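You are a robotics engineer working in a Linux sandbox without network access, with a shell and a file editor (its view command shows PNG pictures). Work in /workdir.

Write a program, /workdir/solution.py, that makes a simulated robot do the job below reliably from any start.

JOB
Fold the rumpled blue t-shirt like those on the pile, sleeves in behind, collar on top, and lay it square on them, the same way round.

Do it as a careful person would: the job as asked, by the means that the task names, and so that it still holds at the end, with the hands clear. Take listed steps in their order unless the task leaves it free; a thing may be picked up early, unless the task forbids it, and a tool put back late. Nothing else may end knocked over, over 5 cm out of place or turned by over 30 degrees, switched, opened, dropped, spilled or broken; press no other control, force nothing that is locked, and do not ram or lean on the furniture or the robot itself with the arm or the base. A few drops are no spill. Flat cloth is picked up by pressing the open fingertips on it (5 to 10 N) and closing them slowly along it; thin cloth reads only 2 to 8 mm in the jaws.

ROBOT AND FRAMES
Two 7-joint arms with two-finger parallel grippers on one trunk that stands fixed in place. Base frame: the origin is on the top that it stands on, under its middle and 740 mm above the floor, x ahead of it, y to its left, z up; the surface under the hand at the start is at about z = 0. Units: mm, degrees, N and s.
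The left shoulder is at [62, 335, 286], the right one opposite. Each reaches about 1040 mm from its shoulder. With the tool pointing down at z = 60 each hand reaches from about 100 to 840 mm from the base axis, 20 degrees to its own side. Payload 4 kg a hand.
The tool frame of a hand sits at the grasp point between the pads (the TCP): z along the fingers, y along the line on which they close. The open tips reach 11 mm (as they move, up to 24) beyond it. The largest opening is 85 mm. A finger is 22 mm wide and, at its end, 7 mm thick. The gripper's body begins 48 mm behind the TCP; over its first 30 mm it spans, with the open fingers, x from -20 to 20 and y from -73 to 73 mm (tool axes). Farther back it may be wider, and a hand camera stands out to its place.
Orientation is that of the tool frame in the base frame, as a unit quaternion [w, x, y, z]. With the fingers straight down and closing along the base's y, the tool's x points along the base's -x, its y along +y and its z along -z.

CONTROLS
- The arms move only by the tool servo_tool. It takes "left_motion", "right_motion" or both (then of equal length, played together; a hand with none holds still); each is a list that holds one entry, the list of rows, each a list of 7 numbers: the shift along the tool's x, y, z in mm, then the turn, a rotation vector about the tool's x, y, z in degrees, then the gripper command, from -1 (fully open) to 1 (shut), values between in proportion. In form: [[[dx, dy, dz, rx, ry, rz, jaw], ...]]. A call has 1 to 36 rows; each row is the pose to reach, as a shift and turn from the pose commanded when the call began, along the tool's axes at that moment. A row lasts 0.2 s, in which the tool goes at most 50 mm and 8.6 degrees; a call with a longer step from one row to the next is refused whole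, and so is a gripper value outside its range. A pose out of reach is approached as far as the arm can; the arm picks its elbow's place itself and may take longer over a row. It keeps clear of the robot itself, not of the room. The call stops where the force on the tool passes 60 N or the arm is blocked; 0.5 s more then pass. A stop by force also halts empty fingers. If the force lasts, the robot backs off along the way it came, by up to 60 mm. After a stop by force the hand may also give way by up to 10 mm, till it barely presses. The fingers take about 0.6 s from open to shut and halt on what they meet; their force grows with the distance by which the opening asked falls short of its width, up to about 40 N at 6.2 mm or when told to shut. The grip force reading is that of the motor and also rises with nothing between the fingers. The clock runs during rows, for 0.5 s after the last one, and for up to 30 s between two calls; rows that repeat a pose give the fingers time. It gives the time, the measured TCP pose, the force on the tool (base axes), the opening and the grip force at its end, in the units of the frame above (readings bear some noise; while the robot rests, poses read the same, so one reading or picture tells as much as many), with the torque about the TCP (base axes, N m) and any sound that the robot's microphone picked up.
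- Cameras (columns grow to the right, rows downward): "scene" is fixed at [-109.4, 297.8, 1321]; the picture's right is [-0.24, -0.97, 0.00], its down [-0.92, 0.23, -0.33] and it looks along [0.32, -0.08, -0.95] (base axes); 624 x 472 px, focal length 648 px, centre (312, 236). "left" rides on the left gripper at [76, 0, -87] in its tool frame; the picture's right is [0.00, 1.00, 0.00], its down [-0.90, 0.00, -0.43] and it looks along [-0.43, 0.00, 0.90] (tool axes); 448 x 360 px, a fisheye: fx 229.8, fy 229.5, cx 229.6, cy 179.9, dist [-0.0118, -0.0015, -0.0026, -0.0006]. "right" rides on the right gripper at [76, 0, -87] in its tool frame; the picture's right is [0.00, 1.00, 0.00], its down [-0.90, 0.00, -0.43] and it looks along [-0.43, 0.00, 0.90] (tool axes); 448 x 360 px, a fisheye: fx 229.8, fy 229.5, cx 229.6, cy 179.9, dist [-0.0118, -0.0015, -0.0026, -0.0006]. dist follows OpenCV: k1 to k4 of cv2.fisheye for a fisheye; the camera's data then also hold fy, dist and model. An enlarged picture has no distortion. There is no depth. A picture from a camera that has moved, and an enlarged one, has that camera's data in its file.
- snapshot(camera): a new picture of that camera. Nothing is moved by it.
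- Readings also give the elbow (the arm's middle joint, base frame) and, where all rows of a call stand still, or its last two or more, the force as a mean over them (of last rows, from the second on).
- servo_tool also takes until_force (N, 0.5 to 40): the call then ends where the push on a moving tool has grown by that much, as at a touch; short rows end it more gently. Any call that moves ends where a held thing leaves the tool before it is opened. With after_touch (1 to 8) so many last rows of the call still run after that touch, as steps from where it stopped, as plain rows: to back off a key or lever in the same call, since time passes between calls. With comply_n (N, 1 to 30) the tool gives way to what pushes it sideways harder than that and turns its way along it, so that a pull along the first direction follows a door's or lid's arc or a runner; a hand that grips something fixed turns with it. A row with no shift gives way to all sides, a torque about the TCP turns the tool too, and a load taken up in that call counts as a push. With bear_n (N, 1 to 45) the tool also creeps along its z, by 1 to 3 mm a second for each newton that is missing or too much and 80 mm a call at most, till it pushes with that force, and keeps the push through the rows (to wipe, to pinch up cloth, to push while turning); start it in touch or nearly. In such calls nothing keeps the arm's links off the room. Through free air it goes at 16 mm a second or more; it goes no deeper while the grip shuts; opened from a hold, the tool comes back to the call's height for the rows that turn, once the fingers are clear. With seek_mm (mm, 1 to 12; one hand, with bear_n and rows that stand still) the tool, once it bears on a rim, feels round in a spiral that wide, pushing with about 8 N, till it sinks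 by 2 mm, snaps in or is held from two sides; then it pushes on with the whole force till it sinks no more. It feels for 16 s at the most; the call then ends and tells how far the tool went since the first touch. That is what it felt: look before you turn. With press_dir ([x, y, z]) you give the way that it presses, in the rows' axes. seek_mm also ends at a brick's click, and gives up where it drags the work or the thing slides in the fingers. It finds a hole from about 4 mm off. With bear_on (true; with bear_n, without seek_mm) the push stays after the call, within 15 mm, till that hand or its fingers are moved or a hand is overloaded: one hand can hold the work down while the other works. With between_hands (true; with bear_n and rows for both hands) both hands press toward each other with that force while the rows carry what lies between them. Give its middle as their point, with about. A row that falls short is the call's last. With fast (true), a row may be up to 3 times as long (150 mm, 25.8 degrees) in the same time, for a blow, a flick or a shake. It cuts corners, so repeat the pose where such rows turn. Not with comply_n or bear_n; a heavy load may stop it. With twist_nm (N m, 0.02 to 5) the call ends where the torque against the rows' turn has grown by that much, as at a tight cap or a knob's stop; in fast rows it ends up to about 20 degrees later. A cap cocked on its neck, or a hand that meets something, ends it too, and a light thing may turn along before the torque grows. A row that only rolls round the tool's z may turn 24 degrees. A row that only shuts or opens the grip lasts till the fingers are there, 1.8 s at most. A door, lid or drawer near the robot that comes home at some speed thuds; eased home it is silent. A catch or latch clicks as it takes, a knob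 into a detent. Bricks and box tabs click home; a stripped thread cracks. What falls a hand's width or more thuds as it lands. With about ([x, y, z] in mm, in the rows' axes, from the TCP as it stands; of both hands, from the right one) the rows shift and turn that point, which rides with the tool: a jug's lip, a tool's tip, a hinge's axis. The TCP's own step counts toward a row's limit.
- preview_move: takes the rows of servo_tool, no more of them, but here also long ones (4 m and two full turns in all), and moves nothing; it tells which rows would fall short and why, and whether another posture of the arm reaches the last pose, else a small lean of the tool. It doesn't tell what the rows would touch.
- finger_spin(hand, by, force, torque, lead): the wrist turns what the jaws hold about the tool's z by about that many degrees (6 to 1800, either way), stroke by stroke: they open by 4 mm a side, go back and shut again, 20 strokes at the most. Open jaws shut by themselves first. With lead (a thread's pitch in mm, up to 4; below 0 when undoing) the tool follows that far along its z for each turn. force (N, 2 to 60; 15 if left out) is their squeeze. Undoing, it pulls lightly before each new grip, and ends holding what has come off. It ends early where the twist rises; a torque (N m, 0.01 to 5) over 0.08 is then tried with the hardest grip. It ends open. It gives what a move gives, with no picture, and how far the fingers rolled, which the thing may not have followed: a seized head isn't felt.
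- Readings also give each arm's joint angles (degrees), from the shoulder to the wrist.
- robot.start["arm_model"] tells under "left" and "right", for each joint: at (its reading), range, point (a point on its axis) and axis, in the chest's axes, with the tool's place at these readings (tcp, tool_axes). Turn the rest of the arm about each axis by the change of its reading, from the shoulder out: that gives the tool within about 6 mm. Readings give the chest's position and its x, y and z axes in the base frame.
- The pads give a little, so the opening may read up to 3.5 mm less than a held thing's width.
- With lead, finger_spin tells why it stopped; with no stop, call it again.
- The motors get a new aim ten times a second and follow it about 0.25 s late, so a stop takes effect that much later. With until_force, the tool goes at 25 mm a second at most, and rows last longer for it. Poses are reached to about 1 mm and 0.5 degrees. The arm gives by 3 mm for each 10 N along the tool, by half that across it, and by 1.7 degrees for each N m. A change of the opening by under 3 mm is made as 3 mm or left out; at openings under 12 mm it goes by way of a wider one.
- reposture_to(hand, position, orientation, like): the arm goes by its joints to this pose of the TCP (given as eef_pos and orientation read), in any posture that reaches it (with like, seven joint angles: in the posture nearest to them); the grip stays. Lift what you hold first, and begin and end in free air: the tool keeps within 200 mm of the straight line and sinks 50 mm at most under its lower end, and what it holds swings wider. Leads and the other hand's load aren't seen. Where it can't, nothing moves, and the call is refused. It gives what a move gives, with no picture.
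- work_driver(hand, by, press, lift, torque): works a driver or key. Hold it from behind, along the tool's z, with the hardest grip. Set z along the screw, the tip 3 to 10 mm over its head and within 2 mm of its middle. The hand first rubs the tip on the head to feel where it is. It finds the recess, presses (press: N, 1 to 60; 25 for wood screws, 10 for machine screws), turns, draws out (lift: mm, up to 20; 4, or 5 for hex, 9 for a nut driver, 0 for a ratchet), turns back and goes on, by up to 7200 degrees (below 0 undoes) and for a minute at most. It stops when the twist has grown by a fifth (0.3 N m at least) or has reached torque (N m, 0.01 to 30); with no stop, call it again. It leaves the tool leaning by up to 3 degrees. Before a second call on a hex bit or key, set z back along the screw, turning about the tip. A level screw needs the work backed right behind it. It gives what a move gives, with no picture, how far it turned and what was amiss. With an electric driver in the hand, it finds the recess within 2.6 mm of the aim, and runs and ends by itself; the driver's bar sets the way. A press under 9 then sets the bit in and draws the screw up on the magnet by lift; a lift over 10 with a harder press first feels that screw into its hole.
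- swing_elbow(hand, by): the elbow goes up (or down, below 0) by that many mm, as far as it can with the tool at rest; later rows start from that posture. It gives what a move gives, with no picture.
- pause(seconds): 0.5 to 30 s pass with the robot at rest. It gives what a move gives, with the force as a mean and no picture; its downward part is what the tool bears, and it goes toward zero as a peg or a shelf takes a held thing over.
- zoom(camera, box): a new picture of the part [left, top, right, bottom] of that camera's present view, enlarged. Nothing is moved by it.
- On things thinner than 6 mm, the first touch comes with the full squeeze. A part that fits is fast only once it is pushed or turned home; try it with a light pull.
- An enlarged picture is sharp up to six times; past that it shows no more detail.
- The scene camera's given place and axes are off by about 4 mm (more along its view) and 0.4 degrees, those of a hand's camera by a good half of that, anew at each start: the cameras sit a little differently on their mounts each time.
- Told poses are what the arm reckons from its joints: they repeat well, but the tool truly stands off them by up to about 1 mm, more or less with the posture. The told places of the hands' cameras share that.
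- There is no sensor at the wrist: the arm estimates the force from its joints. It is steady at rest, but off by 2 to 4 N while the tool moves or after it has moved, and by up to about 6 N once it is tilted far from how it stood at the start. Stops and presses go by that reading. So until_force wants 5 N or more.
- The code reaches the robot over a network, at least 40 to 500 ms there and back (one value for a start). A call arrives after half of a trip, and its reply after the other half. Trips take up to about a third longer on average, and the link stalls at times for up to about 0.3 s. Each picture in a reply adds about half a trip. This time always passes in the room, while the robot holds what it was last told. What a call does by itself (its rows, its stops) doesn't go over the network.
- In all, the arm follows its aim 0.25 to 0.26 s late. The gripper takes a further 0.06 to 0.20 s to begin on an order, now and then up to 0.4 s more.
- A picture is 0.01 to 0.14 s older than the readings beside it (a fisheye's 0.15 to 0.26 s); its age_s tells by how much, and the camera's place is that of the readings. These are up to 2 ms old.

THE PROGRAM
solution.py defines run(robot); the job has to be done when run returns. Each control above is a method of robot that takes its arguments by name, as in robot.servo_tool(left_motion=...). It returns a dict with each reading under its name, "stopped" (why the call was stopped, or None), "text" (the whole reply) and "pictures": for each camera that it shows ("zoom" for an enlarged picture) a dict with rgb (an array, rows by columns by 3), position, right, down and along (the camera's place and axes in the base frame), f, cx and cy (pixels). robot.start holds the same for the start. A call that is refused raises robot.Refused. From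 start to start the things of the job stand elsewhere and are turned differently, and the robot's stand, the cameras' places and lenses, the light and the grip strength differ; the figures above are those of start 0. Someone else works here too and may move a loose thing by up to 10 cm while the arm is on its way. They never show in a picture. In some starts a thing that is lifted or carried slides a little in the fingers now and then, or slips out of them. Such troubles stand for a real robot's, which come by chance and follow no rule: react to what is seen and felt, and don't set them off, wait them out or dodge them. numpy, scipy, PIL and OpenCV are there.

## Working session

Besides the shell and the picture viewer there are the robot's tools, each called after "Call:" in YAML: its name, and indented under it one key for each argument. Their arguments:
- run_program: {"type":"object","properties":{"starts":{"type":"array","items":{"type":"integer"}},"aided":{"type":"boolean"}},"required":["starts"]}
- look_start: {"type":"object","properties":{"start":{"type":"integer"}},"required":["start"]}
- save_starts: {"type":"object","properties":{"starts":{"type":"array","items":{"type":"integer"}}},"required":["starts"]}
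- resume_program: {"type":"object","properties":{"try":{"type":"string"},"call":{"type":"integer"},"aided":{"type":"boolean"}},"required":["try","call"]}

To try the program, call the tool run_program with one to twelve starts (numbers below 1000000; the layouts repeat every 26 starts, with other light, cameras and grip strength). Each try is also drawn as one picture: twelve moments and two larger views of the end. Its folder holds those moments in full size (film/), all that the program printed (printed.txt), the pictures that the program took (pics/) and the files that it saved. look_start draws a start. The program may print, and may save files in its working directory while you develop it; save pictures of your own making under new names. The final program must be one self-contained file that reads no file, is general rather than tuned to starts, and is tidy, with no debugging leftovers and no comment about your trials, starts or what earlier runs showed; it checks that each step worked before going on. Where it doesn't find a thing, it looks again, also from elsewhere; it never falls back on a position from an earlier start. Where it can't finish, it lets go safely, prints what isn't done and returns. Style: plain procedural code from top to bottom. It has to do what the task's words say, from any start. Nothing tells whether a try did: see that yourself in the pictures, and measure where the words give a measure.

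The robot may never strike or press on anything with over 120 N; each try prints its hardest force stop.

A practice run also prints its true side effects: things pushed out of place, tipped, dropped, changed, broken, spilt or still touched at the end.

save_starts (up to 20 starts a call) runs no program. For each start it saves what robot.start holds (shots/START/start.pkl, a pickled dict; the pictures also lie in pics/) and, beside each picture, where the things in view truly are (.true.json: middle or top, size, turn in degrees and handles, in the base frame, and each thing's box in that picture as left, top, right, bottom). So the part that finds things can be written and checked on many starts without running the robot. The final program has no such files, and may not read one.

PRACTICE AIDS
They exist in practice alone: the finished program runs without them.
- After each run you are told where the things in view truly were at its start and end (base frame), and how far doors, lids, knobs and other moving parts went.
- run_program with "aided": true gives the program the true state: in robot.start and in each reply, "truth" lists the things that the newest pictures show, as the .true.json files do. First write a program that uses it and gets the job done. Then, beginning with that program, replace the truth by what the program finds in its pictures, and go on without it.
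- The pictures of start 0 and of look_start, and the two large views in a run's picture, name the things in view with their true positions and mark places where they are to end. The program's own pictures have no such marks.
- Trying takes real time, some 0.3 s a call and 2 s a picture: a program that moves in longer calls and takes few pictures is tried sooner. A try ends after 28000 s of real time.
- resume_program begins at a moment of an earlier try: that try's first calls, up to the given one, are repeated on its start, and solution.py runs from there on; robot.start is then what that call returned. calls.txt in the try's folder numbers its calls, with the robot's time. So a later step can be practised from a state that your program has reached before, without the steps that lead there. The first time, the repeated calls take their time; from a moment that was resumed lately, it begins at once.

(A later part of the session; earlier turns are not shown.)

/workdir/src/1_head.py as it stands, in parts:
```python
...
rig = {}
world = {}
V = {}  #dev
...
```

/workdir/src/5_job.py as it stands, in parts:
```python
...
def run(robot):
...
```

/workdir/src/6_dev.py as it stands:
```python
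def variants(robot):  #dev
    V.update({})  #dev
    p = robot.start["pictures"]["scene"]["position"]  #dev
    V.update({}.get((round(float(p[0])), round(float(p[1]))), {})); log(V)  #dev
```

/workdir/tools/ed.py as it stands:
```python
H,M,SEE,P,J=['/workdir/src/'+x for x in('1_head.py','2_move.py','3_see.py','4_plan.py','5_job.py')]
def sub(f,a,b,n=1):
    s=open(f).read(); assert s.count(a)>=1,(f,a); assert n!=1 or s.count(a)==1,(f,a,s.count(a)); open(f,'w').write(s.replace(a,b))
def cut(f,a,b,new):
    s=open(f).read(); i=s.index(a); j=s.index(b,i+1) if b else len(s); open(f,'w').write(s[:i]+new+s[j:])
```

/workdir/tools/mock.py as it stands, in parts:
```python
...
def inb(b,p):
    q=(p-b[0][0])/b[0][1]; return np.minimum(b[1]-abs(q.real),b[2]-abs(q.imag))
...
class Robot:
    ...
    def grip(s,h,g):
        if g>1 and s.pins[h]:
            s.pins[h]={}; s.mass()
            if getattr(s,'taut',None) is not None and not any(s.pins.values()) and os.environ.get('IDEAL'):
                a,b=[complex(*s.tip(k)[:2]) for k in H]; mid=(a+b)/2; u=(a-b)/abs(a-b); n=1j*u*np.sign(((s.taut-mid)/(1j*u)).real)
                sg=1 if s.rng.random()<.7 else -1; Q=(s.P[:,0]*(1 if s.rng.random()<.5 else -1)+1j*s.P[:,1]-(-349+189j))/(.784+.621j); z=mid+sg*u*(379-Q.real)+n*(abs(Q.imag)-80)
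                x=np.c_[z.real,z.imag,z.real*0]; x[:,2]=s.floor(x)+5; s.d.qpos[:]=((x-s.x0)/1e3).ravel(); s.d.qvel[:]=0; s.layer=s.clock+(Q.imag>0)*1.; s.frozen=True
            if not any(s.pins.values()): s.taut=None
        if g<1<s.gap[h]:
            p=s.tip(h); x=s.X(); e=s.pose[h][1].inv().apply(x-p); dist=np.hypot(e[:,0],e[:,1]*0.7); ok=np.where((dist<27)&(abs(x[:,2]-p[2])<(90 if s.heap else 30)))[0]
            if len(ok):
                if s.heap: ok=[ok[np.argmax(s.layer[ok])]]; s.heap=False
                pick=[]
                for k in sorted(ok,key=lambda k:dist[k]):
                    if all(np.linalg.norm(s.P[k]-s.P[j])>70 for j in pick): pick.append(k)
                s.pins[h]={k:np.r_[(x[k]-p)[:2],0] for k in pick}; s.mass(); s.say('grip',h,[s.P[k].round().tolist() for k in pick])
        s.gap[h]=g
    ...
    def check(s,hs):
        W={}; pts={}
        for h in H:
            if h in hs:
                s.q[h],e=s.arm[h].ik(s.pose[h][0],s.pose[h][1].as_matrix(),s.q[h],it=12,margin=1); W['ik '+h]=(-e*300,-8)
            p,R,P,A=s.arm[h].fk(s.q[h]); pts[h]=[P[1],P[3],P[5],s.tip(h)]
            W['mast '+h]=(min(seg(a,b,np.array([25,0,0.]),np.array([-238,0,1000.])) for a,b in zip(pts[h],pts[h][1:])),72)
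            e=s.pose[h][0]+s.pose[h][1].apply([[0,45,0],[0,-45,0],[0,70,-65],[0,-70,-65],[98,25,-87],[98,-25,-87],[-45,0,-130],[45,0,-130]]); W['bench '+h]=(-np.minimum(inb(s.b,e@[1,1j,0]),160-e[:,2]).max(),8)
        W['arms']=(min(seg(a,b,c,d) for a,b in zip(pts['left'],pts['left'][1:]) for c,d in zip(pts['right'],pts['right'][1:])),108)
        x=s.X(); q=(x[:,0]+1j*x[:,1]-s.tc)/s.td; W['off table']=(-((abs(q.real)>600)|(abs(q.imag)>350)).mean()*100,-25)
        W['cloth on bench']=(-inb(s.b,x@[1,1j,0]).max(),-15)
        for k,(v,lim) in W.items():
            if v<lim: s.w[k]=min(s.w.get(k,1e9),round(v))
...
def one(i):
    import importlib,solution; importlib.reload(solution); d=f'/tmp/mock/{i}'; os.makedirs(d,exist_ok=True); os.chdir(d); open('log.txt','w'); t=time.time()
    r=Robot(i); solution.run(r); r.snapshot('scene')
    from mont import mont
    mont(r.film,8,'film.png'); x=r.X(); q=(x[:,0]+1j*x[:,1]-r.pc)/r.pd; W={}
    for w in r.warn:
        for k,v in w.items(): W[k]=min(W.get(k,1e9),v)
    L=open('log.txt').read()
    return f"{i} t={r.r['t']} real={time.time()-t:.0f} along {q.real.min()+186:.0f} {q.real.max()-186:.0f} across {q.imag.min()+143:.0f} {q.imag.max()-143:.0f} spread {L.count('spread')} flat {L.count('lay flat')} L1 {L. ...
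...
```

```bash
cd /workdir; for i in 1 0 5; do echo == $i; grep -v "^  [0-9]" /tmp/mock/$i/log.txt | cut -c1-190 | head -48; done
```

```text
== 1
{}
table [297,-148]@135.0 [600,350] bench [562,668]@45.0 [400,440]
pile [503,-442]@61.8 miss 4.5 0.33
weighed left {(1, 'left'): 9, (1, 'right'): 1360, (-1, 'left'): 114, (-1, 'right'): 1744} {1: 46, -1: 127} {1: 281, -1: 194}
yoke [325,-129]@-39.1 miss 10.3 next 11.5 filled 0.78 dip 3 chord 86 [[-31,-89],[-69,72]] 0
heap right [180,-83]
   MOCK grip right [[148.0, 574.0]]
trail right [170,70]@-71.0 cost 58
tail top 520 landing -9
tip [146,54] hang 526
   MOCK grip left [[73.0, 0.0], [-248.0, 231.0]]
trail left [258,-126]@83.0 cost 60
   MOCK WARN {'cloth on bench': -42}
tail top 790 landing 171
tip [316,54] hang 667
   MOCK WARN {'cloth on bench': -145, 'off table': -26}
   MOCK grip right [[245.0, 660.0]]
   MOCK WARN {'cloth on bench': -122}
spread left [142,-158]@-178.0 -1 cost 49
   MOCK WARN {'cloth on bench': -123}
   MOCK WARN {'cloth on bench': -36}
   OFF left [2,-39,0] 1.8 []
   OFF right [-1,39,0] 1.7 []
taut 662 from 557, grips 2
   MOCK WARN {'cloth on bench': -119, 'off table': -36}
print [292,-267]@-36.3 1326 [-20,20] [-98,100] -0.11
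yoke [63,-128]@-178.2 miss 12.6 next 13.8 filled 1.00 dip 7 chord 143 [[-3,-144],[-3,144]] [-216,148]
print [292,-267]@-36.3 1326 [-20,20] [-98,100] -0.11
corner left [478,10] [495,-43] left
   MOCK grip left [[349.0, 189.0]]
trail left [300,-170]@90.0 cost 61
tail top 790 landing 23
tip [355,-132] hang 774
   MOCK grip right [[-244.0, 596.0]]
trail right [300,170]@-90.0 cost 63
   MOCK WARN {'cloth on bench': -150}
tail top 790 landing -3
tip [322,158] hang 792
   MOCK grip left [[325.0, 168.0]]
spread left [274,-268]@-150.5 -1 cost 67
   OFF left [38,-64,0] 3.6 []
   OFF right [-35,64,1] 6.4 []
taut 717 from 682, grips 2
   MOCK WARN {'cloth on bench': -104, 'off table': -69}
yoke [411,64]@67.9 miss 1.9 next 9.5 filled 1.00 dip 21 chord 148 [[-30,-143],[-32,142]] 0
yoke [411,64]@67.9 miss 1.9 next 9.5 filled 1.00 dip 21 chord 148 [[-30,-143],[-32,142]] 0
shoulders cost 0  -1.0
lay flat [411,64]@67.9 down [[585,-104],[169,65]] [[-92,220],[-92,-220]] to [178,-350]@-129.0 cost 180
== 0
{}
table [127,-21]@45.0 [600,350] bench [979,-265]@-45.0 [400,470]
table [127,-21]@45.0 [600,350] bench [979,-265]@-45.0 [400,470]
pile [-214,-228]@-50.1 miss 4.6 0.30
weighed left {(1, 'left'): 9, (1, 'right'): 89, (-1, 'left'): 30, (-1, 'right'): 113} {1: 6, -1: 142} {1: 25, -1: 77}
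yoke [136,180]@149.4 miss 8.9 next 9.1 filled 0.91 dip 15 chord 121 [[-27,-122],[-39,111]] 0
heap right [234,114]
   MOCK grip right [[116.0, 403.0]]
trail right [258,126]@-83.0 cost 54
tail top 520 landing 77
tip [304,39] hang 465
   MOCK grip left [[-349.0, 189.0]]
trail left [192,-80]@74.0 cost 58
tail top 790 landing 15
tip [297,-76] hang 779
   MOCK grip right [[245.0, 660.0]]
spread left [162,190]@171.5 -1 cost 0
   OFF left [-8,-53,0] 2.5 []
   OFF right [8,53,0] 2.7 []
taut 744 from 669, grips 2
   MOCK WARN {'cloth on bench': -108, 'off table': -40}
print [324,282]@29.8 1323 [-20,20] [-100,97] 0.11
yoke [476,368]@30.1 miss 0.8 next 8.4 filled 1.00 dip 22 chord 150 [[-31,-142],[-31,142]] [-179,11]
print [324,282]@29.8 1323 [-20,20] [-100,97] 0.11
shoulders cost 0  1.0
lay flat [476,368]@30.1 up [[509,129],[285,517]] [[-92,-220],[-92,220]] to [690,82]@-26.0 cost 28
   MOCK grip left [[228.0, 83.0]]
   MOCK grip right [[-228.0, 83.0]]
   OFF left [15,-26,0] 0.7 []
   OFF right [-15,26,0] 0.7 []
taut 453 from 448, grips 440
run 480
   MOCK WARN {'bench right': -7}
   MOCK WARN {'bench right': -7}
print [534,165]@-24.6 1325 [-20,20] [-99,98] -0.32
yoke [691,92]@-24.3 miss 0.3 next 10.0 filled 1.00 dip 21 chord 148 [[-31,-142],[-30,143]] [-186,3]
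print [534,165]@-24.6 1325 [-20,20] [-99,98] -0.32
expected flat [690,82]@-26.0 ('[-3,9]', 2) ('[-1,10]', 1)
waist [201,241] cost 0
length fold [692,91]@-24.5 [[449,398],[285,38]] [[0,178],[0,-218]] to [492,208]@40.0 cost 6
   MOCK grip left [[214.0, 403.0], [165.0, 317.0]]
   MOCK grip right [[-214.0, 346.0]]
   OFF left [-6,-14,0] 0.0 []
   OFF right [6,14,0] 0.0 []
taut 401 from 396, grips 396
   MOCK WARN {'cloth on bench': -74}
   MOCK WARN {'cloth on bench': -70}
   MOCK WARN {'cloth on bench': -28}
== 5
{}
table [195,-215]@90.0 [600,350] bench [970,150]@-0.0 [400,405]
pile [166,-620]@0.0 miss 4.2 0.35
weighed left {(1, 'left'): 18, (1, 'right'): 48, (-1, 'left'): 439, (-1, 'right'): 559} {1: 0, -1: 274} {1: 614, -1: 288}
yoke [359,-130]@-13.7 miss 9.2 next 9.6 filled 0.96 dip 12 chord 148 [[-59,-105],[-59,120]] [-140,-37]
heap right [229,-108]
   MOCK grip right [[-33.0, 260.0]]
trail right [192,80]@-74.0 cost 59
tail top 520 landing 47
tip [167,5] hang 486
   MOCK grip left [[245.0, 660.0]]
trail left [170,-70]@71.0 cost 55
tail top 790 landing -53
tip [63,-73] hang 828
   MOCK grip right [[-204.0, 62.0]]
spread left [134,-416]@172.0 -1 cost 77
   OFF left [-10,-67,-1] 5.3 []
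   OFF right [10,67,1] 6.9 []
taut 763 from 718, grips 2
   MOCK WARN {'off table': -97, 'cloth on bench': -92}
yoke [464,-555]@-21.2 miss 8.4 next 10.5 filled 1.00 dip -1 chord 147 [[-51,-127],[-21,145]] 0
corner right [198,-145] [187,-38] right
   MOCK grip right [[-244.0, 501.0], [-105.0, 660.0]]
trail right [170,70]@-71.0 cost 60
tail top 790 landing 240
tail top 667 landing 70
tip [260,12] hang 616
   MOCK grip left [[204.0, 62.0]]
trail left [192,-80]@74.0 cost 57
tail top 790 landing -13
tip [201,-80] hang 799
   MOCK grip right [[-175.0, 660.0]]
spread left [134,-414]@172.0 -1 cost 77
   OFF left [-10,-67,-1] 5.3 []
   OFF right [10,67,1] 6.9 []
taut 734 from 689, grips 2
   MOCK WARN {'cloth on bench': -120, 'off table': -100}
yoke [464,-555]@-21.2 miss 9.1 next 10.4 filled 1.00 dip -1 chord 142 [[-50,-125],[-20,143]] 0
corner right [240,-188] [185,-50] right
   MOCK grip right [[243.0, 438.0]]
trail right [192,80]@-74.0 cost 61
tail top 790 landing 238
tail top 668 landing 54
tip [162,-2] hang 629
   MOCK grip left [[-349.0, 189.0]]
trail left [170,-70]@71.0 cost 55
tail top 790 landing -10
tip [262,-94] hang 797
```

```bash
cd /workdir; python3 - <<'E'
import cv2,numpy as np
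ims=[cv2.imread(f'/tmp/mock/{i}/film.png')[:560] for i in (1,5,6)]
cv2.imwrite('view/a.png',cv2.resize(np.vstack(ims),None,fx=.8,fy=.8,interpolation=cv2.INTER_AREA))
E
for i in 1 6 21; do echo == $i; grep -v "^  [0-9]" /tmp/mock/$i/log.txt | grep -v "^print\|^yoke\|^tail\|^tip\|grip\|OFF\|^taut" | cut -c1-170 | head -40; done
```

```text
== 1
{}
table [297,-148]@135.0 [600,350] bench [562,668]@45.0 [400,440]
pile [503,-442]@61.8 miss 4.5 0.33
weighed left {(1, 'left'): 9, (1, 'right'): 1360, (-1, 'left'): 114, (-1, 'right'): 1744} {1: 46, -1: 127} {1: 281, -1: 194}
heap right [180,-83]
trail right [170,70]@-71.0 cost 58
trail left [258,-126]@83.0 cost 60
   MOCK WARN {'cloth on bench': -42}
   MOCK WARN {'cloth on bench': -145, 'off table': -26}
   MOCK WARN {'cloth on bench': -122}
spread left [142,-158]@-178.0 -1 cost 49
   MOCK WARN {'cloth on bench': -123}
   MOCK WARN {'cloth on bench': -36}
   MOCK WARN {'cloth on bench': -119, 'off table': -36}
corner left [478,10] [495,-43] left
trail left [300,-170]@90.0 cost 61
trail right [300,170]@-90.0 cost 63
   MOCK WARN {'cloth on bench': -150}
spread left [274,-268]@-150.5 -1 cost 67
   MOCK WARN {'cloth on bench': -104, 'off table': -69}
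shoulders cost 0  -1.0
lay flat [411,64]@67.9 down [[585,-104],[169,65]] [[-92,220],[-92,-220]] to [178,-350]@-129.0 cost 180
   MOCK WARN {'cloth on bench': -110, 'off table': -98}
run 540
   MOCK WARN {'off table': -98, 'cloth on bench': -110}
   MOCK WARN {'cloth on bench': -74}
   MOCK WARN {'cloth on bench': -74}
expected flat [178,-350]@-129.0 ('[-14,3]', 2) ('[-12,3]', 2)
waist [243,243] cost 0
length fold [189,-341]@-127.1 [[575,-195],[223,70]] [[0,220],[0,-220]] to [220,44]@134.0 cost 121
   MOCK WARN {'cloth on bench': -74}
   MOCK WARN {'cloth on bench': -74}
   MOCK WARN {'cloth on bench': -74}
   MOCK WARN {'cloth on bench': -24, 'overstretch': 26}
   MOCK WARN {'cloth on bench': -61, 'overstretch': 26}
   MOCK WARN {'cloth on bench': -46}
   MOCK WARN {'cloth on bench': -46}
expected doubled [220,44]@134.0 ('[7,-3]', -2) ('[9,-3]', -2)
ends [346,345,347,346,348,344,345,344,346,0,346,345,345,346,345,347,346,347,346,347]
lengths 346 skew 0.0 [244,244]
== 6
{}
table [230,-152]@135.0 [605,350] bench [495,665]@45.0 [400,435]
pile [447,-358]@57.7 miss 3.9 0.25
pile [446,-361]@57.3 miss 4.4 0.30
weighed left {(1, 'left'): 1, (1, 'right'): 1374, (-1, 'left'): 23, (-1, 'right'): 1500} {1: 212, -1: 558} {1: 435, -1: 624}
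heap right [136,-117]
trail right [282,148]@-86.5 cost 64
trail left [286,-154]@87.5 cost 73
   MOCK WARN {'cloth on bench': -47, 'off table': -27}
   MOCK WARN {'off table': -30, 'cloth on bench': -84}
   MOCK WARN {'off table': -30, 'cloth on bench': -89}
spread left [300,-330]@-139.0 -1 cost 11
   MOCK WARN {'off table': -31, 'cloth on bench': -96}
   MOCK WARN {'off table': -100, 'cloth on bench': -74}
corner right [22,-110] [80,-77] right
trail right [282,148]@-86.5 cost 66
   MOCK WARN {'cloth on bench': -74}
trail right [282,148]@-86.5 cost 68
   MOCK WARN {'cloth on bench': -64}
trail left [286,-154]@87.5 cost 75
   MOCK WARN {'cloth on bench': -50}
   MOCK WARN {'cloth on bench': -122}
   MOCK WARN {'cloth on bench': -89}
spread left [268,-324]@-152.5 -1 cost 46
   MOCK WARN {'cloth on bench': -97}
   MOCK WARN {'off table': -72, 'cloth on bench': -95}
shoulders cost 0  1.0
lay flat [417,4]@65.6 up [[584,-169],[178,13]] [[-92,-220],[-92,220]] to [880,-260]@10.0 cost 436
run 620
expected flat [880,-260]@10.0 None ('[-6,14]', 1)
waist [202,235] cost 0
length fold [872,-248]@11.5 [[494,-141],[572,-525]] [[0,179],[0,-212]] to [426,108]@56.0 cost 197
   MOCK WARN {'off table': -87, 'cloth on bench': -55}
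   MOCK WARN {'off table': -86, 'cloth on bench': -57}
expected doubled [426,108]@56.0 ('[28,-21]', -3) ('[28,-24]', -3)
ends [0,0,0,0,0,339,339,338,338,340,342,346,348,354,357,359,365,368,373,373]
lengths 343 skew 9.1 [242,246]
corner left [178,192] [133,183] left
trail left [286,-154]@87.5 cost 78
   MOCK WARN {'cloth on bench': -22, 'off table': -26}
== 21
{}
table [46,-53]@135.0 [605,350] bench [-194,-894]@-135.0 [400,350]
pile [-195,150]@-140.8 miss 5.7 0.27
weighed left {(1, 'left'): 4, (1, 'right'): 79, (-1, 'left'): 24, (-1, 'right'): 335} {1: 135, -1: 145} {1: 161, -1: 72}
heap right [219,-144]
trail right [170,70]@-71.0 cost 60
trail left [346,-242]@101.5 cost 63
trail left [346,-242]@101.5 cost 68
trail left [346,-242]@101.5 cost 68
spread left [130,-234]@-170.0 -1 cost 0
   MOCK WARN {'off table': -62, 'bench right': 8}
   MOCK WARN {'bench right': 8}
shoulders cost 0  1.0
lay flat [370,34]@48.6 up [[478,-183],[144,115]] [[-92,-220],[-92,210]] to [696,-134]@17.0 cost 162
run 500
expected flat [696,-134]@17.0 None ('[-2,2]', 2)
waist [242,243] cost 0
length fold [693,-133]@18.5 [[293,-36],[432,-453]] [[0,219],[0,-220]] to [474,-132]@13.0 cost 135
   MOCK WARN {'off table': -41}
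   MOCK WARN {'off table': -40}
expected doubled [474,-132]@13.0 ('[19,0]', 0) ('[22,0]', 0)
ends [348,346,346,347,347,345,346,346,344,347,345,346,346,346,344,345,345,346,344,347]
lengths 346 skew 0.0 [243,245]
corner left [235,152] [284,132] left
trail left [346,-242]@101.5 cost 67
trail right [192,80]@-74.0 cost 63
   MOCK WARN {'off table': -36}
trail right [192,80]@-74.0 cost 66
trail right [192,80]@-74.0 cost 66
trail right [192,80]@-74.0 cost 66
trail right [192,80]@-74.0 cost 66
spread left [130,-230]@-170.0 -1 cost 0
   MOCK WARN {'off table': -63}
shoulders cost 0  -1.0
lay flat [370,38]@48.3 down [[477,-180],[151,118]] [[-92,220],[-87,-205]] to [134,-332]@-148.0 cost 73
   MOCK WARN {'off table': -100}
run 480
   MOCK WARN {'off table': -100}
expected flat [134,-332]@-148.0 None ('[-5,6]', 2)
waist [246,244] cost 0
```

View /workdir/view/a.png

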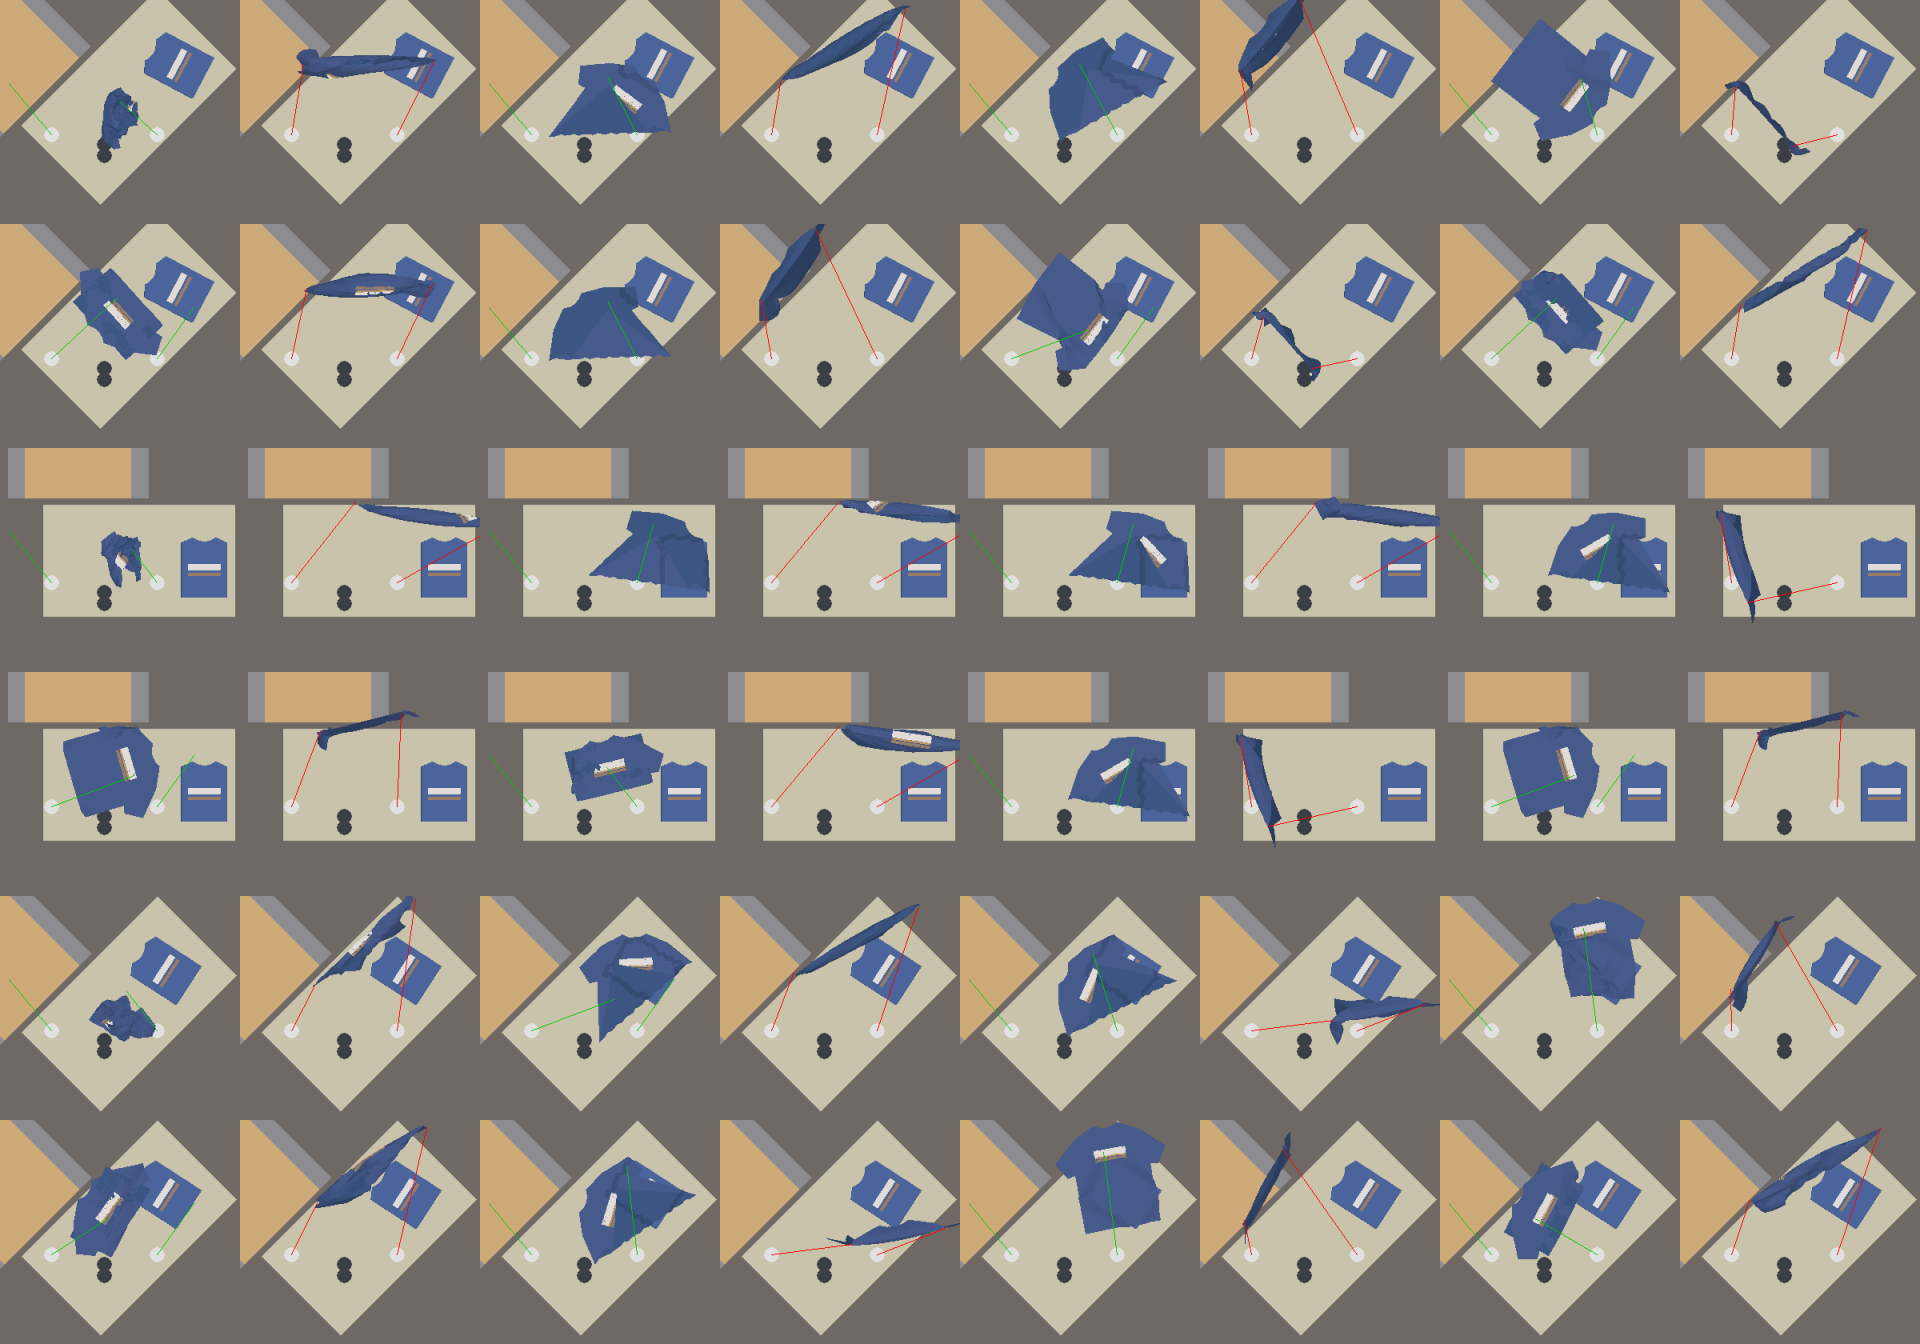

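```bash
cd /workdir; python3 - <<'E'
import sys; sys.path.insert(0,'tools')
from ed import *
K='/workdir/tools/mock.py'
sub(K,"W['cloth on bench']=(-inb(s.b,x@[1,1j,0]).max(),-15)","W['cloth on bench']=(-np.where(x[:,2]<180,inb(s.b,x@[1,1j,0]),-99).max(),-15); W['cloth over things']=(-np.where(x[:,2]<420,inb(s.b,x@[1,1j,0]),-99).max(),-70)")
sub(K,"W['off table']=(-((abs(q.real)>600)|(abs(q.imag)>350)).mean()*100,-25)","W['off table']=(-(((abs(q.real)>600)|(abs(q.imag)>350))&(x[:,2]<15)).mean()*100,-12)")
sub(K,"    r=Robot(i); solution.run(r);","""    def variants(robot): solution.V.update(tol=25,skew=7)
    def cap(name):
        if name=='redo' or solution.rig['reading']['t']>float(os.environ.get('CAP',500)): raise TimeoutError('CAP')
    solution.variants=variants; solution.cap=cap
    r=Robot(i); solution.run(r);""")
sub(K,"sg=1 if s.rng.random()<.7 else -1; Q=(s.P[:,0]*(1 if s.rng.random()<.5 else -1)","sg=1 if s.rng.random()<.7 else -1; import solution; sg=1 if solution.world.get('sleeve_hand')=='left' else -1; Q=(s.P[:,0]*(1 if s.rng.random()<.5 else -1)")
E
time OMP_NUM_THREADS=1 IDEAL=1 timeout 570 python3 tools/mock.py 1 6 0 21 5 2 3 7 15 20 24 9
```

```text
1 t=200.2 real=22 along 11 39 across -66 101 spread 1 flat 1 L1 1 L2 1 trouble 0 {'cloth on bench': -145, 'cloth over things': -145}
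6 t=365.4 real=42 along 22 -7 across -39 27 spread 2 flat 2 L1 2 L2 1 trouble 0 {'cloth on bench': -262, 'cloth over things': -262, 'off table': -28, 'mast left': 60}
0 t=361.5 real=42 along -78 -26 across -57 16 spread 2 flat 2 L1 2 L2 1 trouble 0 {'cloth on bench': -74, 'cloth over things': -109, 'bench right': -7, 'overstretch': 31, 'arms': 103}
21 t=240.0 real=30 along 32 -18 across -47 108 spread 1 flat 1 L1 1 L2 1 trouble 0 {'bench right': 8, 'off table': -18, 'overstretch': 32}
5 t=216.4 real=25 along 27 1 across -73 30 spread 1 flat 1 L1 1 L2 1 trouble 0 {'cloth over things': -92, 'cloth on bench': -92, 'bench left': 5, 'arms': 84, 'mast right': 68}
2 t=184.8 real=21 along 55 38 across -2 52 spread 1 flat 1 L1 1 L2 1 trouble 0 {}
3 t=268.4 real=33 along 25 -4 across 0 55 spread 1 flat 2 L1 1 L2 1 trouble 0 {'bench right': -13, 'bench left': 7, 'cloth on bench': -122, 'cloth over things': -141}
7 t=237.5 real=27 along 32 -12 across -25 68 spread 1 flat 2 L1 1 L2 1 trouble 0 {'mast right': 58, 'bench left': -5, 'cloth on bench': -93, 'cloth over things': -105}
15 t=244.7 real=30 along -54 3 across -64 10 spread 1 flat 2 L1 1 L2 1 trouble 0 {'mast right': 71, 'cloth on bench': -60, 'cloth over things': -85, 'arms': 48}
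20 t=544.3 real=64 along -82 150 across 34 432 spread 4 flat 4 L1 3 L2 0 trouble 0 {'overstretch': 55, 'cloth on bench': -199, 'cloth over things': -199, 'off table': -23, 'bench left': -10, 'mast left': 70}
24 t=493.2 real=56 along 53 26 across -24 71 spread 3 flat 3 L1 3 L2 1 trouble 0 {'off table': -33, 'overstretch': 26}
9 t=338.1 real=39 along 28 19 across -56 141 spread 2 flat 2 L1 2 L2 1 trouble 0 {'cloth over things': -143, 'bench left': -2, 'bench right': -6, 'cloth on bench': -100, 'off table': -13, 'overstretch': 35}
EXC                                                         ^^^^^^^^^^^^^^^^^^^^^^^^^
TimeoutError: CAP

EXC                                                         ^^^^^^^^^^^^^^^^^^^^^^^^^
TimeoutError: CAP

EXC                                                         ^^^^^^^^^^^^^^^^^^^^^^^^^
TimeoutError: CAP

EXC                                                         ^^^^^^^^^^^^^^^^^^^^^^^^^
TimeoutError: CAP

EXC                                                         ^^^^^^^^^^^^^^^^^^^^^^^^^
TimeoutError: CAP

EXC                                                         ^^^^^^^^^^^^^^^^^^^^^^^^^
TimeoutError: CAP

EXC                                                         ^^^^^^^^^^^^^^^^^^^^^^^^^
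TimeoutError: CAP

EXC                                                         ^^^^^^^^^^^^^^^^^^^^^^^^^
TimeoutError: CAP

EXC                                                         ^^^^^^^^^^^^^^^^^^^^^^^^^
TimeoutError: CAP

EXC                                                         ^^^^^^^^^^^^^^^^^^^^^^^^^
TimeoutError: CAP

EXC                                                         ^^^^^^^^^^^^^^^^^^^^^^^^^
TimeoutError: CAP

EXC                                                         ^^^^^^^^^^^^^^^^^^^^^^^^^
TimeoutError: CAP

real	3m45.670s
user	6m52.120s
sys	0m13.667s
```

```bash
cd /workdir; for i in 1 6 0 5 3 7 15 20; do echo == $i; grep -v "^  [0-9]" /tmp/mock/$i/log.txt | grep -v "^print\|^yoke\|^tail\|^tip\|grip\|OFF\|^taut\|^ends\|^  File\|^    \|^Trace\|^pile\|^table\|^run\|^$\|^{" | cut -c1-150 | sed 's/MOCK WARN//; s/cloth //g' | head -34; done
```

```text
== 1
weighed left {(1, 'left'): 9, (1, 'right'): 1360, (-1, 'left'): 114, (-1, 'right'): 1744} {1: 46, -1: 127} {1: 281, -1: 194}
heap right [180,-83]
trail right [170,70]@-71.0 cost 58
trail left [258,-126]@83.0 cost 60
    {'on bench': -42}
    {'on bench': -145, 'over things': -145}
    {'on bench': -122, 'over things': -122}
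spread left [142,-158]@-178.0 -1 cost 49
    {'on bench': -123, 'over things': -123}
    {'over things': -119, 'on bench': -54}
shoulders cost 3  -1.0
lay flat [416,74]@40.2 down [[493,-156],[230,181]] [[-92,219],[-73,-192]] to [132,-320]@-130.0 cost 193
    {'on bench': -64}
    {'on bench': -44}
    {'on bench': -18}
    {'on bench': -18}
expected flat [132,-320]@-130.0 None ('[17,15]', 5)
waist [246,196] cost 0
length fold [132,-342]@-125.0 [[515,-184],[191,43]] [[0,223],[0,-173]] to [236,46]@133.0 cost 116
    {'on bench': -18}
    {'on bench': -18}
    {'on bench': -19}
    {'on bench': -53}
    {'on bench': -52}
    {'on bench': -52}
expected doubled [236,46]@133.0 ('[23,27]', 1) ('[26,24]', 1)
lengths 353 skew -5.7 [242,246]
    {'on bench': -52}
side fold [201,47]@131.2 1 left cost 0 [[141,-112],[307,-300]] to [587,-284]@61.8 [[418,-284],[300,-505]]
    {'on bench': -52}
    {'on bench': -52}
    {'on bench': -53}
final None
TimeoutError: CAP
== 6
weighed left {(1, 'left'): 1, (1, 'right'): 1374, (-1, 'left'): 23, (-1, 'right'): 1500} {1: 212, -1: 558} {1: 435, -1: 624}
heap right [136,-117]
trail right [282,148]@-86.5 cost 64
trail left [286,-154]@87.5 cost 73
    {'on bench': -47}
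    {'on bench': -84, 'over things': -84}
    {'on bench': -89, 'over things': -89}
spread left [300,-330]@-139.0 -1 cost 11
    {'on bench': -96, 'over things': -96}
    {'on bench': -62, 'off table': -18}
shoulders cost 0  -1.0
lay flat [367,23]@79.3 down [[571,-106],[130,-26]] [[-92,220],[-92,-220]] to [880,-260]@10.0 cost 436
   steered 17 ['[-1,-1]', '[51,-21]']
    {'off table': -16}
    {'off table': -18}
    {'off table': -18}
expected flat [880,-260]@10.0 None ('[-2,16]', 1)
waist [240,227] cost 0
length fold [875,-245]@11.0 [[491,-99],[572,-512]] [[0,217],[0,-204]] to [424,146]@61.5 cost 205
    {'off table': -18}
    {'off table': -18}
    {'off table': -18}
    {'on bench': -84, 'over things': -88}
    {'on bench': -75, 'over things': -90, 'off table': -19, 'mast left': 60}
    {'on bench': -20}
    {'on bench': -20}
expected doubled [424,146]@61.5 ('[10,15]', -7) ('[19,2]', 0)
lengths 339 skew 3.9 [0,0]
corner left [625,-162] [625,-108] left
    {'on bench': -20}
    {'on bench': -20}
    {'on bench': -20}
trail left [286,-154]@87.5 cost 77
    {'on bench': -121, 'over things': -121}
== 0
weighed left {(1, 'left'): 9, (1, 'right'): 89, (-1, 'left'): 30, (-1, 'right'): 113} {1: 6, -1: 142} {1: 25, -1: 77}
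heap right [234,114]
trail right [258,126]@-83.0 cost 54
trail left [192,-80]@74.0 cost 58
spread left [162,190]@171.5 -1 cost 0
    {'on bench': -18, 'over things': -80}
shoulders cost 0  1.0
lay flat [476,368]@30.1 up [[509,129],[285,517]] [[-92,-220],[-92,220]] to [690,82]@-26.0 cost 28
    {'bench right': -7}
    {'bench right': -7}
expected flat [690,82]@-26.0 ('[-3,9]', 2) ('[-1,10]', 1)
waist [201,241] cost 0
length fold [692,91]@-24.5 [[449,398],[285,38]] [[0,178],[0,-218]] to [492,208]@40.0 cost 6
    {'over things': -74}
    {'on bench': -65}
    {'on bench': -28}
    {'on bench': -28}
expected doubled [492,208]@40.0 None None
corner left [248,352] [187,344] left
    {'on bench': -28}
    {'on bench': -28}
    {'on bench': -28}
trail left [170,-70]@71.0 cost 66
    {'on bench': -27}
trail left [192,-80]@74.0 cost 66
trail left [192,-80]@74.0 cost 66
trail right [258,126]@-83.0 cost 60
    {'on bench': -71, 'over things': -71}
    {'on bench': -64}
spread left [160,182]@173.5 -1 cost 0
    {'on bench': -61}
    {'over things': -109, 'on bench': -74}
shoulders cost 0  1.0
lay flat [467,370]@31.8 up [[508,132],[272,513]] [[-92,-220],[-92,220]] to [690,82]@-26.0 cost 28
== 5
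weighed left {(1, 'left'): 18, (1, 'right'): 48, (-1, 'left'): 439, (-1, 'right'): 559} {1: 0, -1: 274} {1: 614, -1: 288}
heap right [229,-108]
trail right [192,80]@-74.0 cost 59
trail left [170,-70]@71.0 cost 55
spread left [134,-416]@172.0 -1 cost 77
    {'over things': -76}
shoulders cost 0  1.0
lay flat [446,-235]@30.5 up [[480,-475],[253,-89]] [[-92,-220],[-92,220]] to [372,-330]@-73.5 cost 815
   steered 277 ['[28,-7]', '[0,0]']
    {'on bench': -92, 'over things': -92, 'bench left': 5}
    {'on bench': -92, 'over things': -92}
    {'on bench': -92, 'over things': -92}
expected flat [372,-330]@-73.5 ('[-12,13]', 1) ('[-9,12]', 1)
waist [243,243] cost 0
length fold [381,-316]@-72.7 [[487,82],[74,-46]] [[0,220],[0,-212]] to [472,-118]@13.5 cost 0
    {'on bench': -92, 'over things': -92, 'arms': 84, 'mast right': 68}
    {'mast right': 68, 'on bench': -92, 'over things': -92}
    {'on bench': -91, 'over things': -91}
    {'on bench': -18}
    {'on bench': -27}
expected doubled [472,-118]@13.5 ('[14,4]', 1) ('[14,4]', 1)
lengths 345 skew 0.0 [246,245]
side fold [485,-111]@14.2 1 left cost 0 [[371,14],[135,-45]] to [341,-618]@-0.1 [[261,-469],[18,-468]]
final None
TimeoutError: CAP
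== 3
weighed left {(1, 'left'): 7, (1, 'right'): 154, (-1, 'left'): 27, (-1, 'right'): 209} {1: 176, -1: 190} {1: 309, -1: 204}
shoulders cost 74  1
lay flat [74,211]@144.4 down [[216,340],[136,10]] [[-60,148],[-92,-212]] to [612,4]@-33.5 cost 321
    {'bench right': -3, 'bench left': 7}
    {'bench right': -1}
expected flat [612,4]@-33.5 None None
corner left [625,182] [656,335] left
trail left [274,-138]@85.5 cost 68
    {'on bench': -28}
trail right [318,194]@-93.0 cost 59
    {'on bench': -40}
    {'on bench': -49, 'over things': -76}
    {'on bench': -53, 'over things': -88}
    {'on bench': -57, 'over things': -103}
trail right [318,194]@-93.0 cost 67
    {'on bench': -32, 'over things': -78}
    {'on bench': -49}
    {'on bench': -25}
spread left [134,200]@174.5 -1 cost 24
    {'on bench': -24, 'over things': -72}
    {'over things': -141, 'on bench': -122}
shoulders cost 0  1.0
lay flat [437,395]@33.6 up [[484,159],[240,532]] [[-92,-220],[-92,220]] to [612,4]@-34.5 cost 320
    {'bench right': -13}
    {'bench right': -12}
expected flat [612,4]@-34.5 ('[-9,17]', -1) ('[-2,10]', 2)
waist [229,246] cost 0
length fold [615,18]@-34.3 [[443,385],[201,30]] [[0,206],[0,-223]] to [498,284]@45.0 cost 120
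    {'on bench': -80, 'over things': -80}
    {'on bench': -80, 'over things': -80}
    {'on bench': -80, 'over things': -80}
expected doubled [498,284]@45.0 ('[10,-12]', 0) None
lengths 345 skew 0.0 [243,246]
    {'on bench': -80, 'over things': -80}
== 7
weighed left {(1, 'left'): 8, (1, 'right'): 1204, (-1, 'left'): 140, (-1, 'right'): 1363} {1: 21, -1: 197} {1: 158, -1: 228}
shoulders cost 1  1
lay flat [220,42]@87.4 down [[333,-7],[82,1]] [[-50,149],[-57,-162]] to [704,-120]@-9.0 cost 106
    {'mast right': 58}
    {'mast right': 58}
   steered 23 ['[0,0]', '[0,0]']
    {'mast right': 66}
   steered 230 ['[2,21]', '[0,0]']
    {'bench left': -5, 'on bench': -23}
    {'on bench': -50}
    {'on bench': -45}
    {'on bench': -44}
expected flat [704,-120]@-9.0 None None
corner left [600,-25] [607,199] left
    {'on bench': -44}
    {'on bench': -44}
    {'on bench': -44}
trail left [298,-166]@89.5 cost 64
    {'on bench': -87, 'over things': -87}
    {'on bench': -59}
trail right [274,138]@-85.5 cost 60
    {'on bench': -91, 'over things': -91}
spread left [270,-264]@-151.0 -1 cost 67
    {'over things': -105}
shoulders cost 0  1.0
lay flat [411,68]@67.3 up [[583,-102],[170,71]] [[-92,-220],[-92,220]] to [522,242]@59.5 cost 144
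    {'on bench': -93, 'bench left': 7, 'over things': -93}
    {'on bench': -93, 'over things': -93}
    {'on bench': -93, 'over things': -93}
expected flat [522,242]@59.5 None ('[5,3]', 1)
waist [199,242] cost 0
length fold [522,248]@60.4 [[196,31],[540,-164]] [[0,176],[0,-219]] to [456,126]@55.0 cost 22
    {'on bench': -93, 'over things': -93}
    {'on bench': -93, 'over things': -93}
== 15
weighed left {(1, 'left'): 18, (1, 'right'): 29, (-1, 'left'): 455, (-1, 'right'): 421} {1: 0, -1: 149} {1: 220, -1: 120}
shoulders cost 17  1
lay flat [153,56]@115.9 down [[307,76],[39,-71]] [[-50,148],[-57,-162]] to [390,-352]@-77.0 cost 81
    {'mast right': 72}
    {'mast right': 71}
   steered 8 ['[18,0]', '[0,0]']
expected flat [390,-352]@-77.0 None None
corner left [540,-202] [649,-142] left
trail left [346,-242]@101.5 cost 61
trail right [274,138]@-85.5 cost 61
spread left [174,-294]@-164.0 -1 cost 48
    {'on bench': -43, 'over things': -85}
shoulders cost 0  -1.0
lay flat [386,-3]@54.1 down [[515,-209],[152,53]] [[-92,220],[-92,-220]] to [64,-320]@-156.5 cost 114
    {'on bench': -59}
    {'on bench': -55, 'over things': -72}
expected flat [64,-320]@-156.5 None ('[-11,-7]', 0)
waist [219,227] cost 0
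length fold [71,-310]@-156.5 [[469,-350],[310,17]] [[0,196],[0,-204]] to [300,-94]@-101.0 cost 145
   steered 25 ['[2,1]', '[32,11]']
    {'on bench': -59}
    {'on bench': -60}
    {'on bench': -60}
expected doubled [300,-94]@-101.0 ('[14,11]', 2) ('[14,7]', 2)
lengths 346 skew 0.0 [241,241]
    {'on bench': -60}
side fold [306,-109]@-98.7 1 right cost 14 [[465,-52],[502,189]] to [436,-597]@3.1 [[348,-453],[104,-466]]
    {'on bench': -60}
    {'on bench': -60}
    {'on bench': -60}
    {'arms': 89}
   steered 6 ['[-33,-3]', '[14,-12]']
    {'arms': 51}
    {'arms': 75}
== 20
weighed left {(1, 'left'): 6, (1, 'right'): 1372, (-1, 'left'): 75, (-1, 'right'): 1582} {1: 131, -1: 391} {1: 459, -1: 505}
shoulders cost 88  1
lay flat [91,-264]@-83.1 down [[-25,-151],[256,-105]] [[-70,189],[-92,-219]] to [870,-192]@23.5 cost 449
    {'overstretch': 55}
    {'overstretch': 55}
expected flat [870,-192]@23.5 None None
corner left [612,-122] [616,25] left
trail left [320,-190]@93.5 cost 74
    {'on bench': -73, 'over things': -73}
    {'on bench': -81, 'over things': -81}
    {'on bench': -44}
    {'on bench': -46}
trail right [254,120]@-82.5 cost 60
    {'on bench': -102, 'over things': -102}
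spread left [274,-364]@-149.0 -1 cost 70
shoulders cost 7  -1.0
lay flat [404,-28]@69.1 down [[581,-193],[162,-32]] [[-92,211],[-92,-220]] to [890,-258]@16.0 cost 455
    {'off table': -13}
    {'off table': -16}
    {'off table': -16}
expected flat [890,-258]@16.0 None ('[2,17]', 1)
waist [246,218] cost 0
length fold [887,-241]@17.0 [[488,-130],[611,-530]] [[0,223],[0,-195]] to [470,-120]@15.0 cost 154
    {'off table': -16}
    {'off table': -16}
    {'off table': -16}
    {'over things': -132, 'on bench': -50}
    {'on bench': -126, 'over things': -132}
expected doubled [470,-120]@15.0 None None
corner left [210,-412] [407,-448] left
trail left [320,-190]@93.5 cost 73
    {'on bench': -55}
    {'on bench': -83, 'over things': -83}
    {'on bench': -145, 'over things': -145}
```

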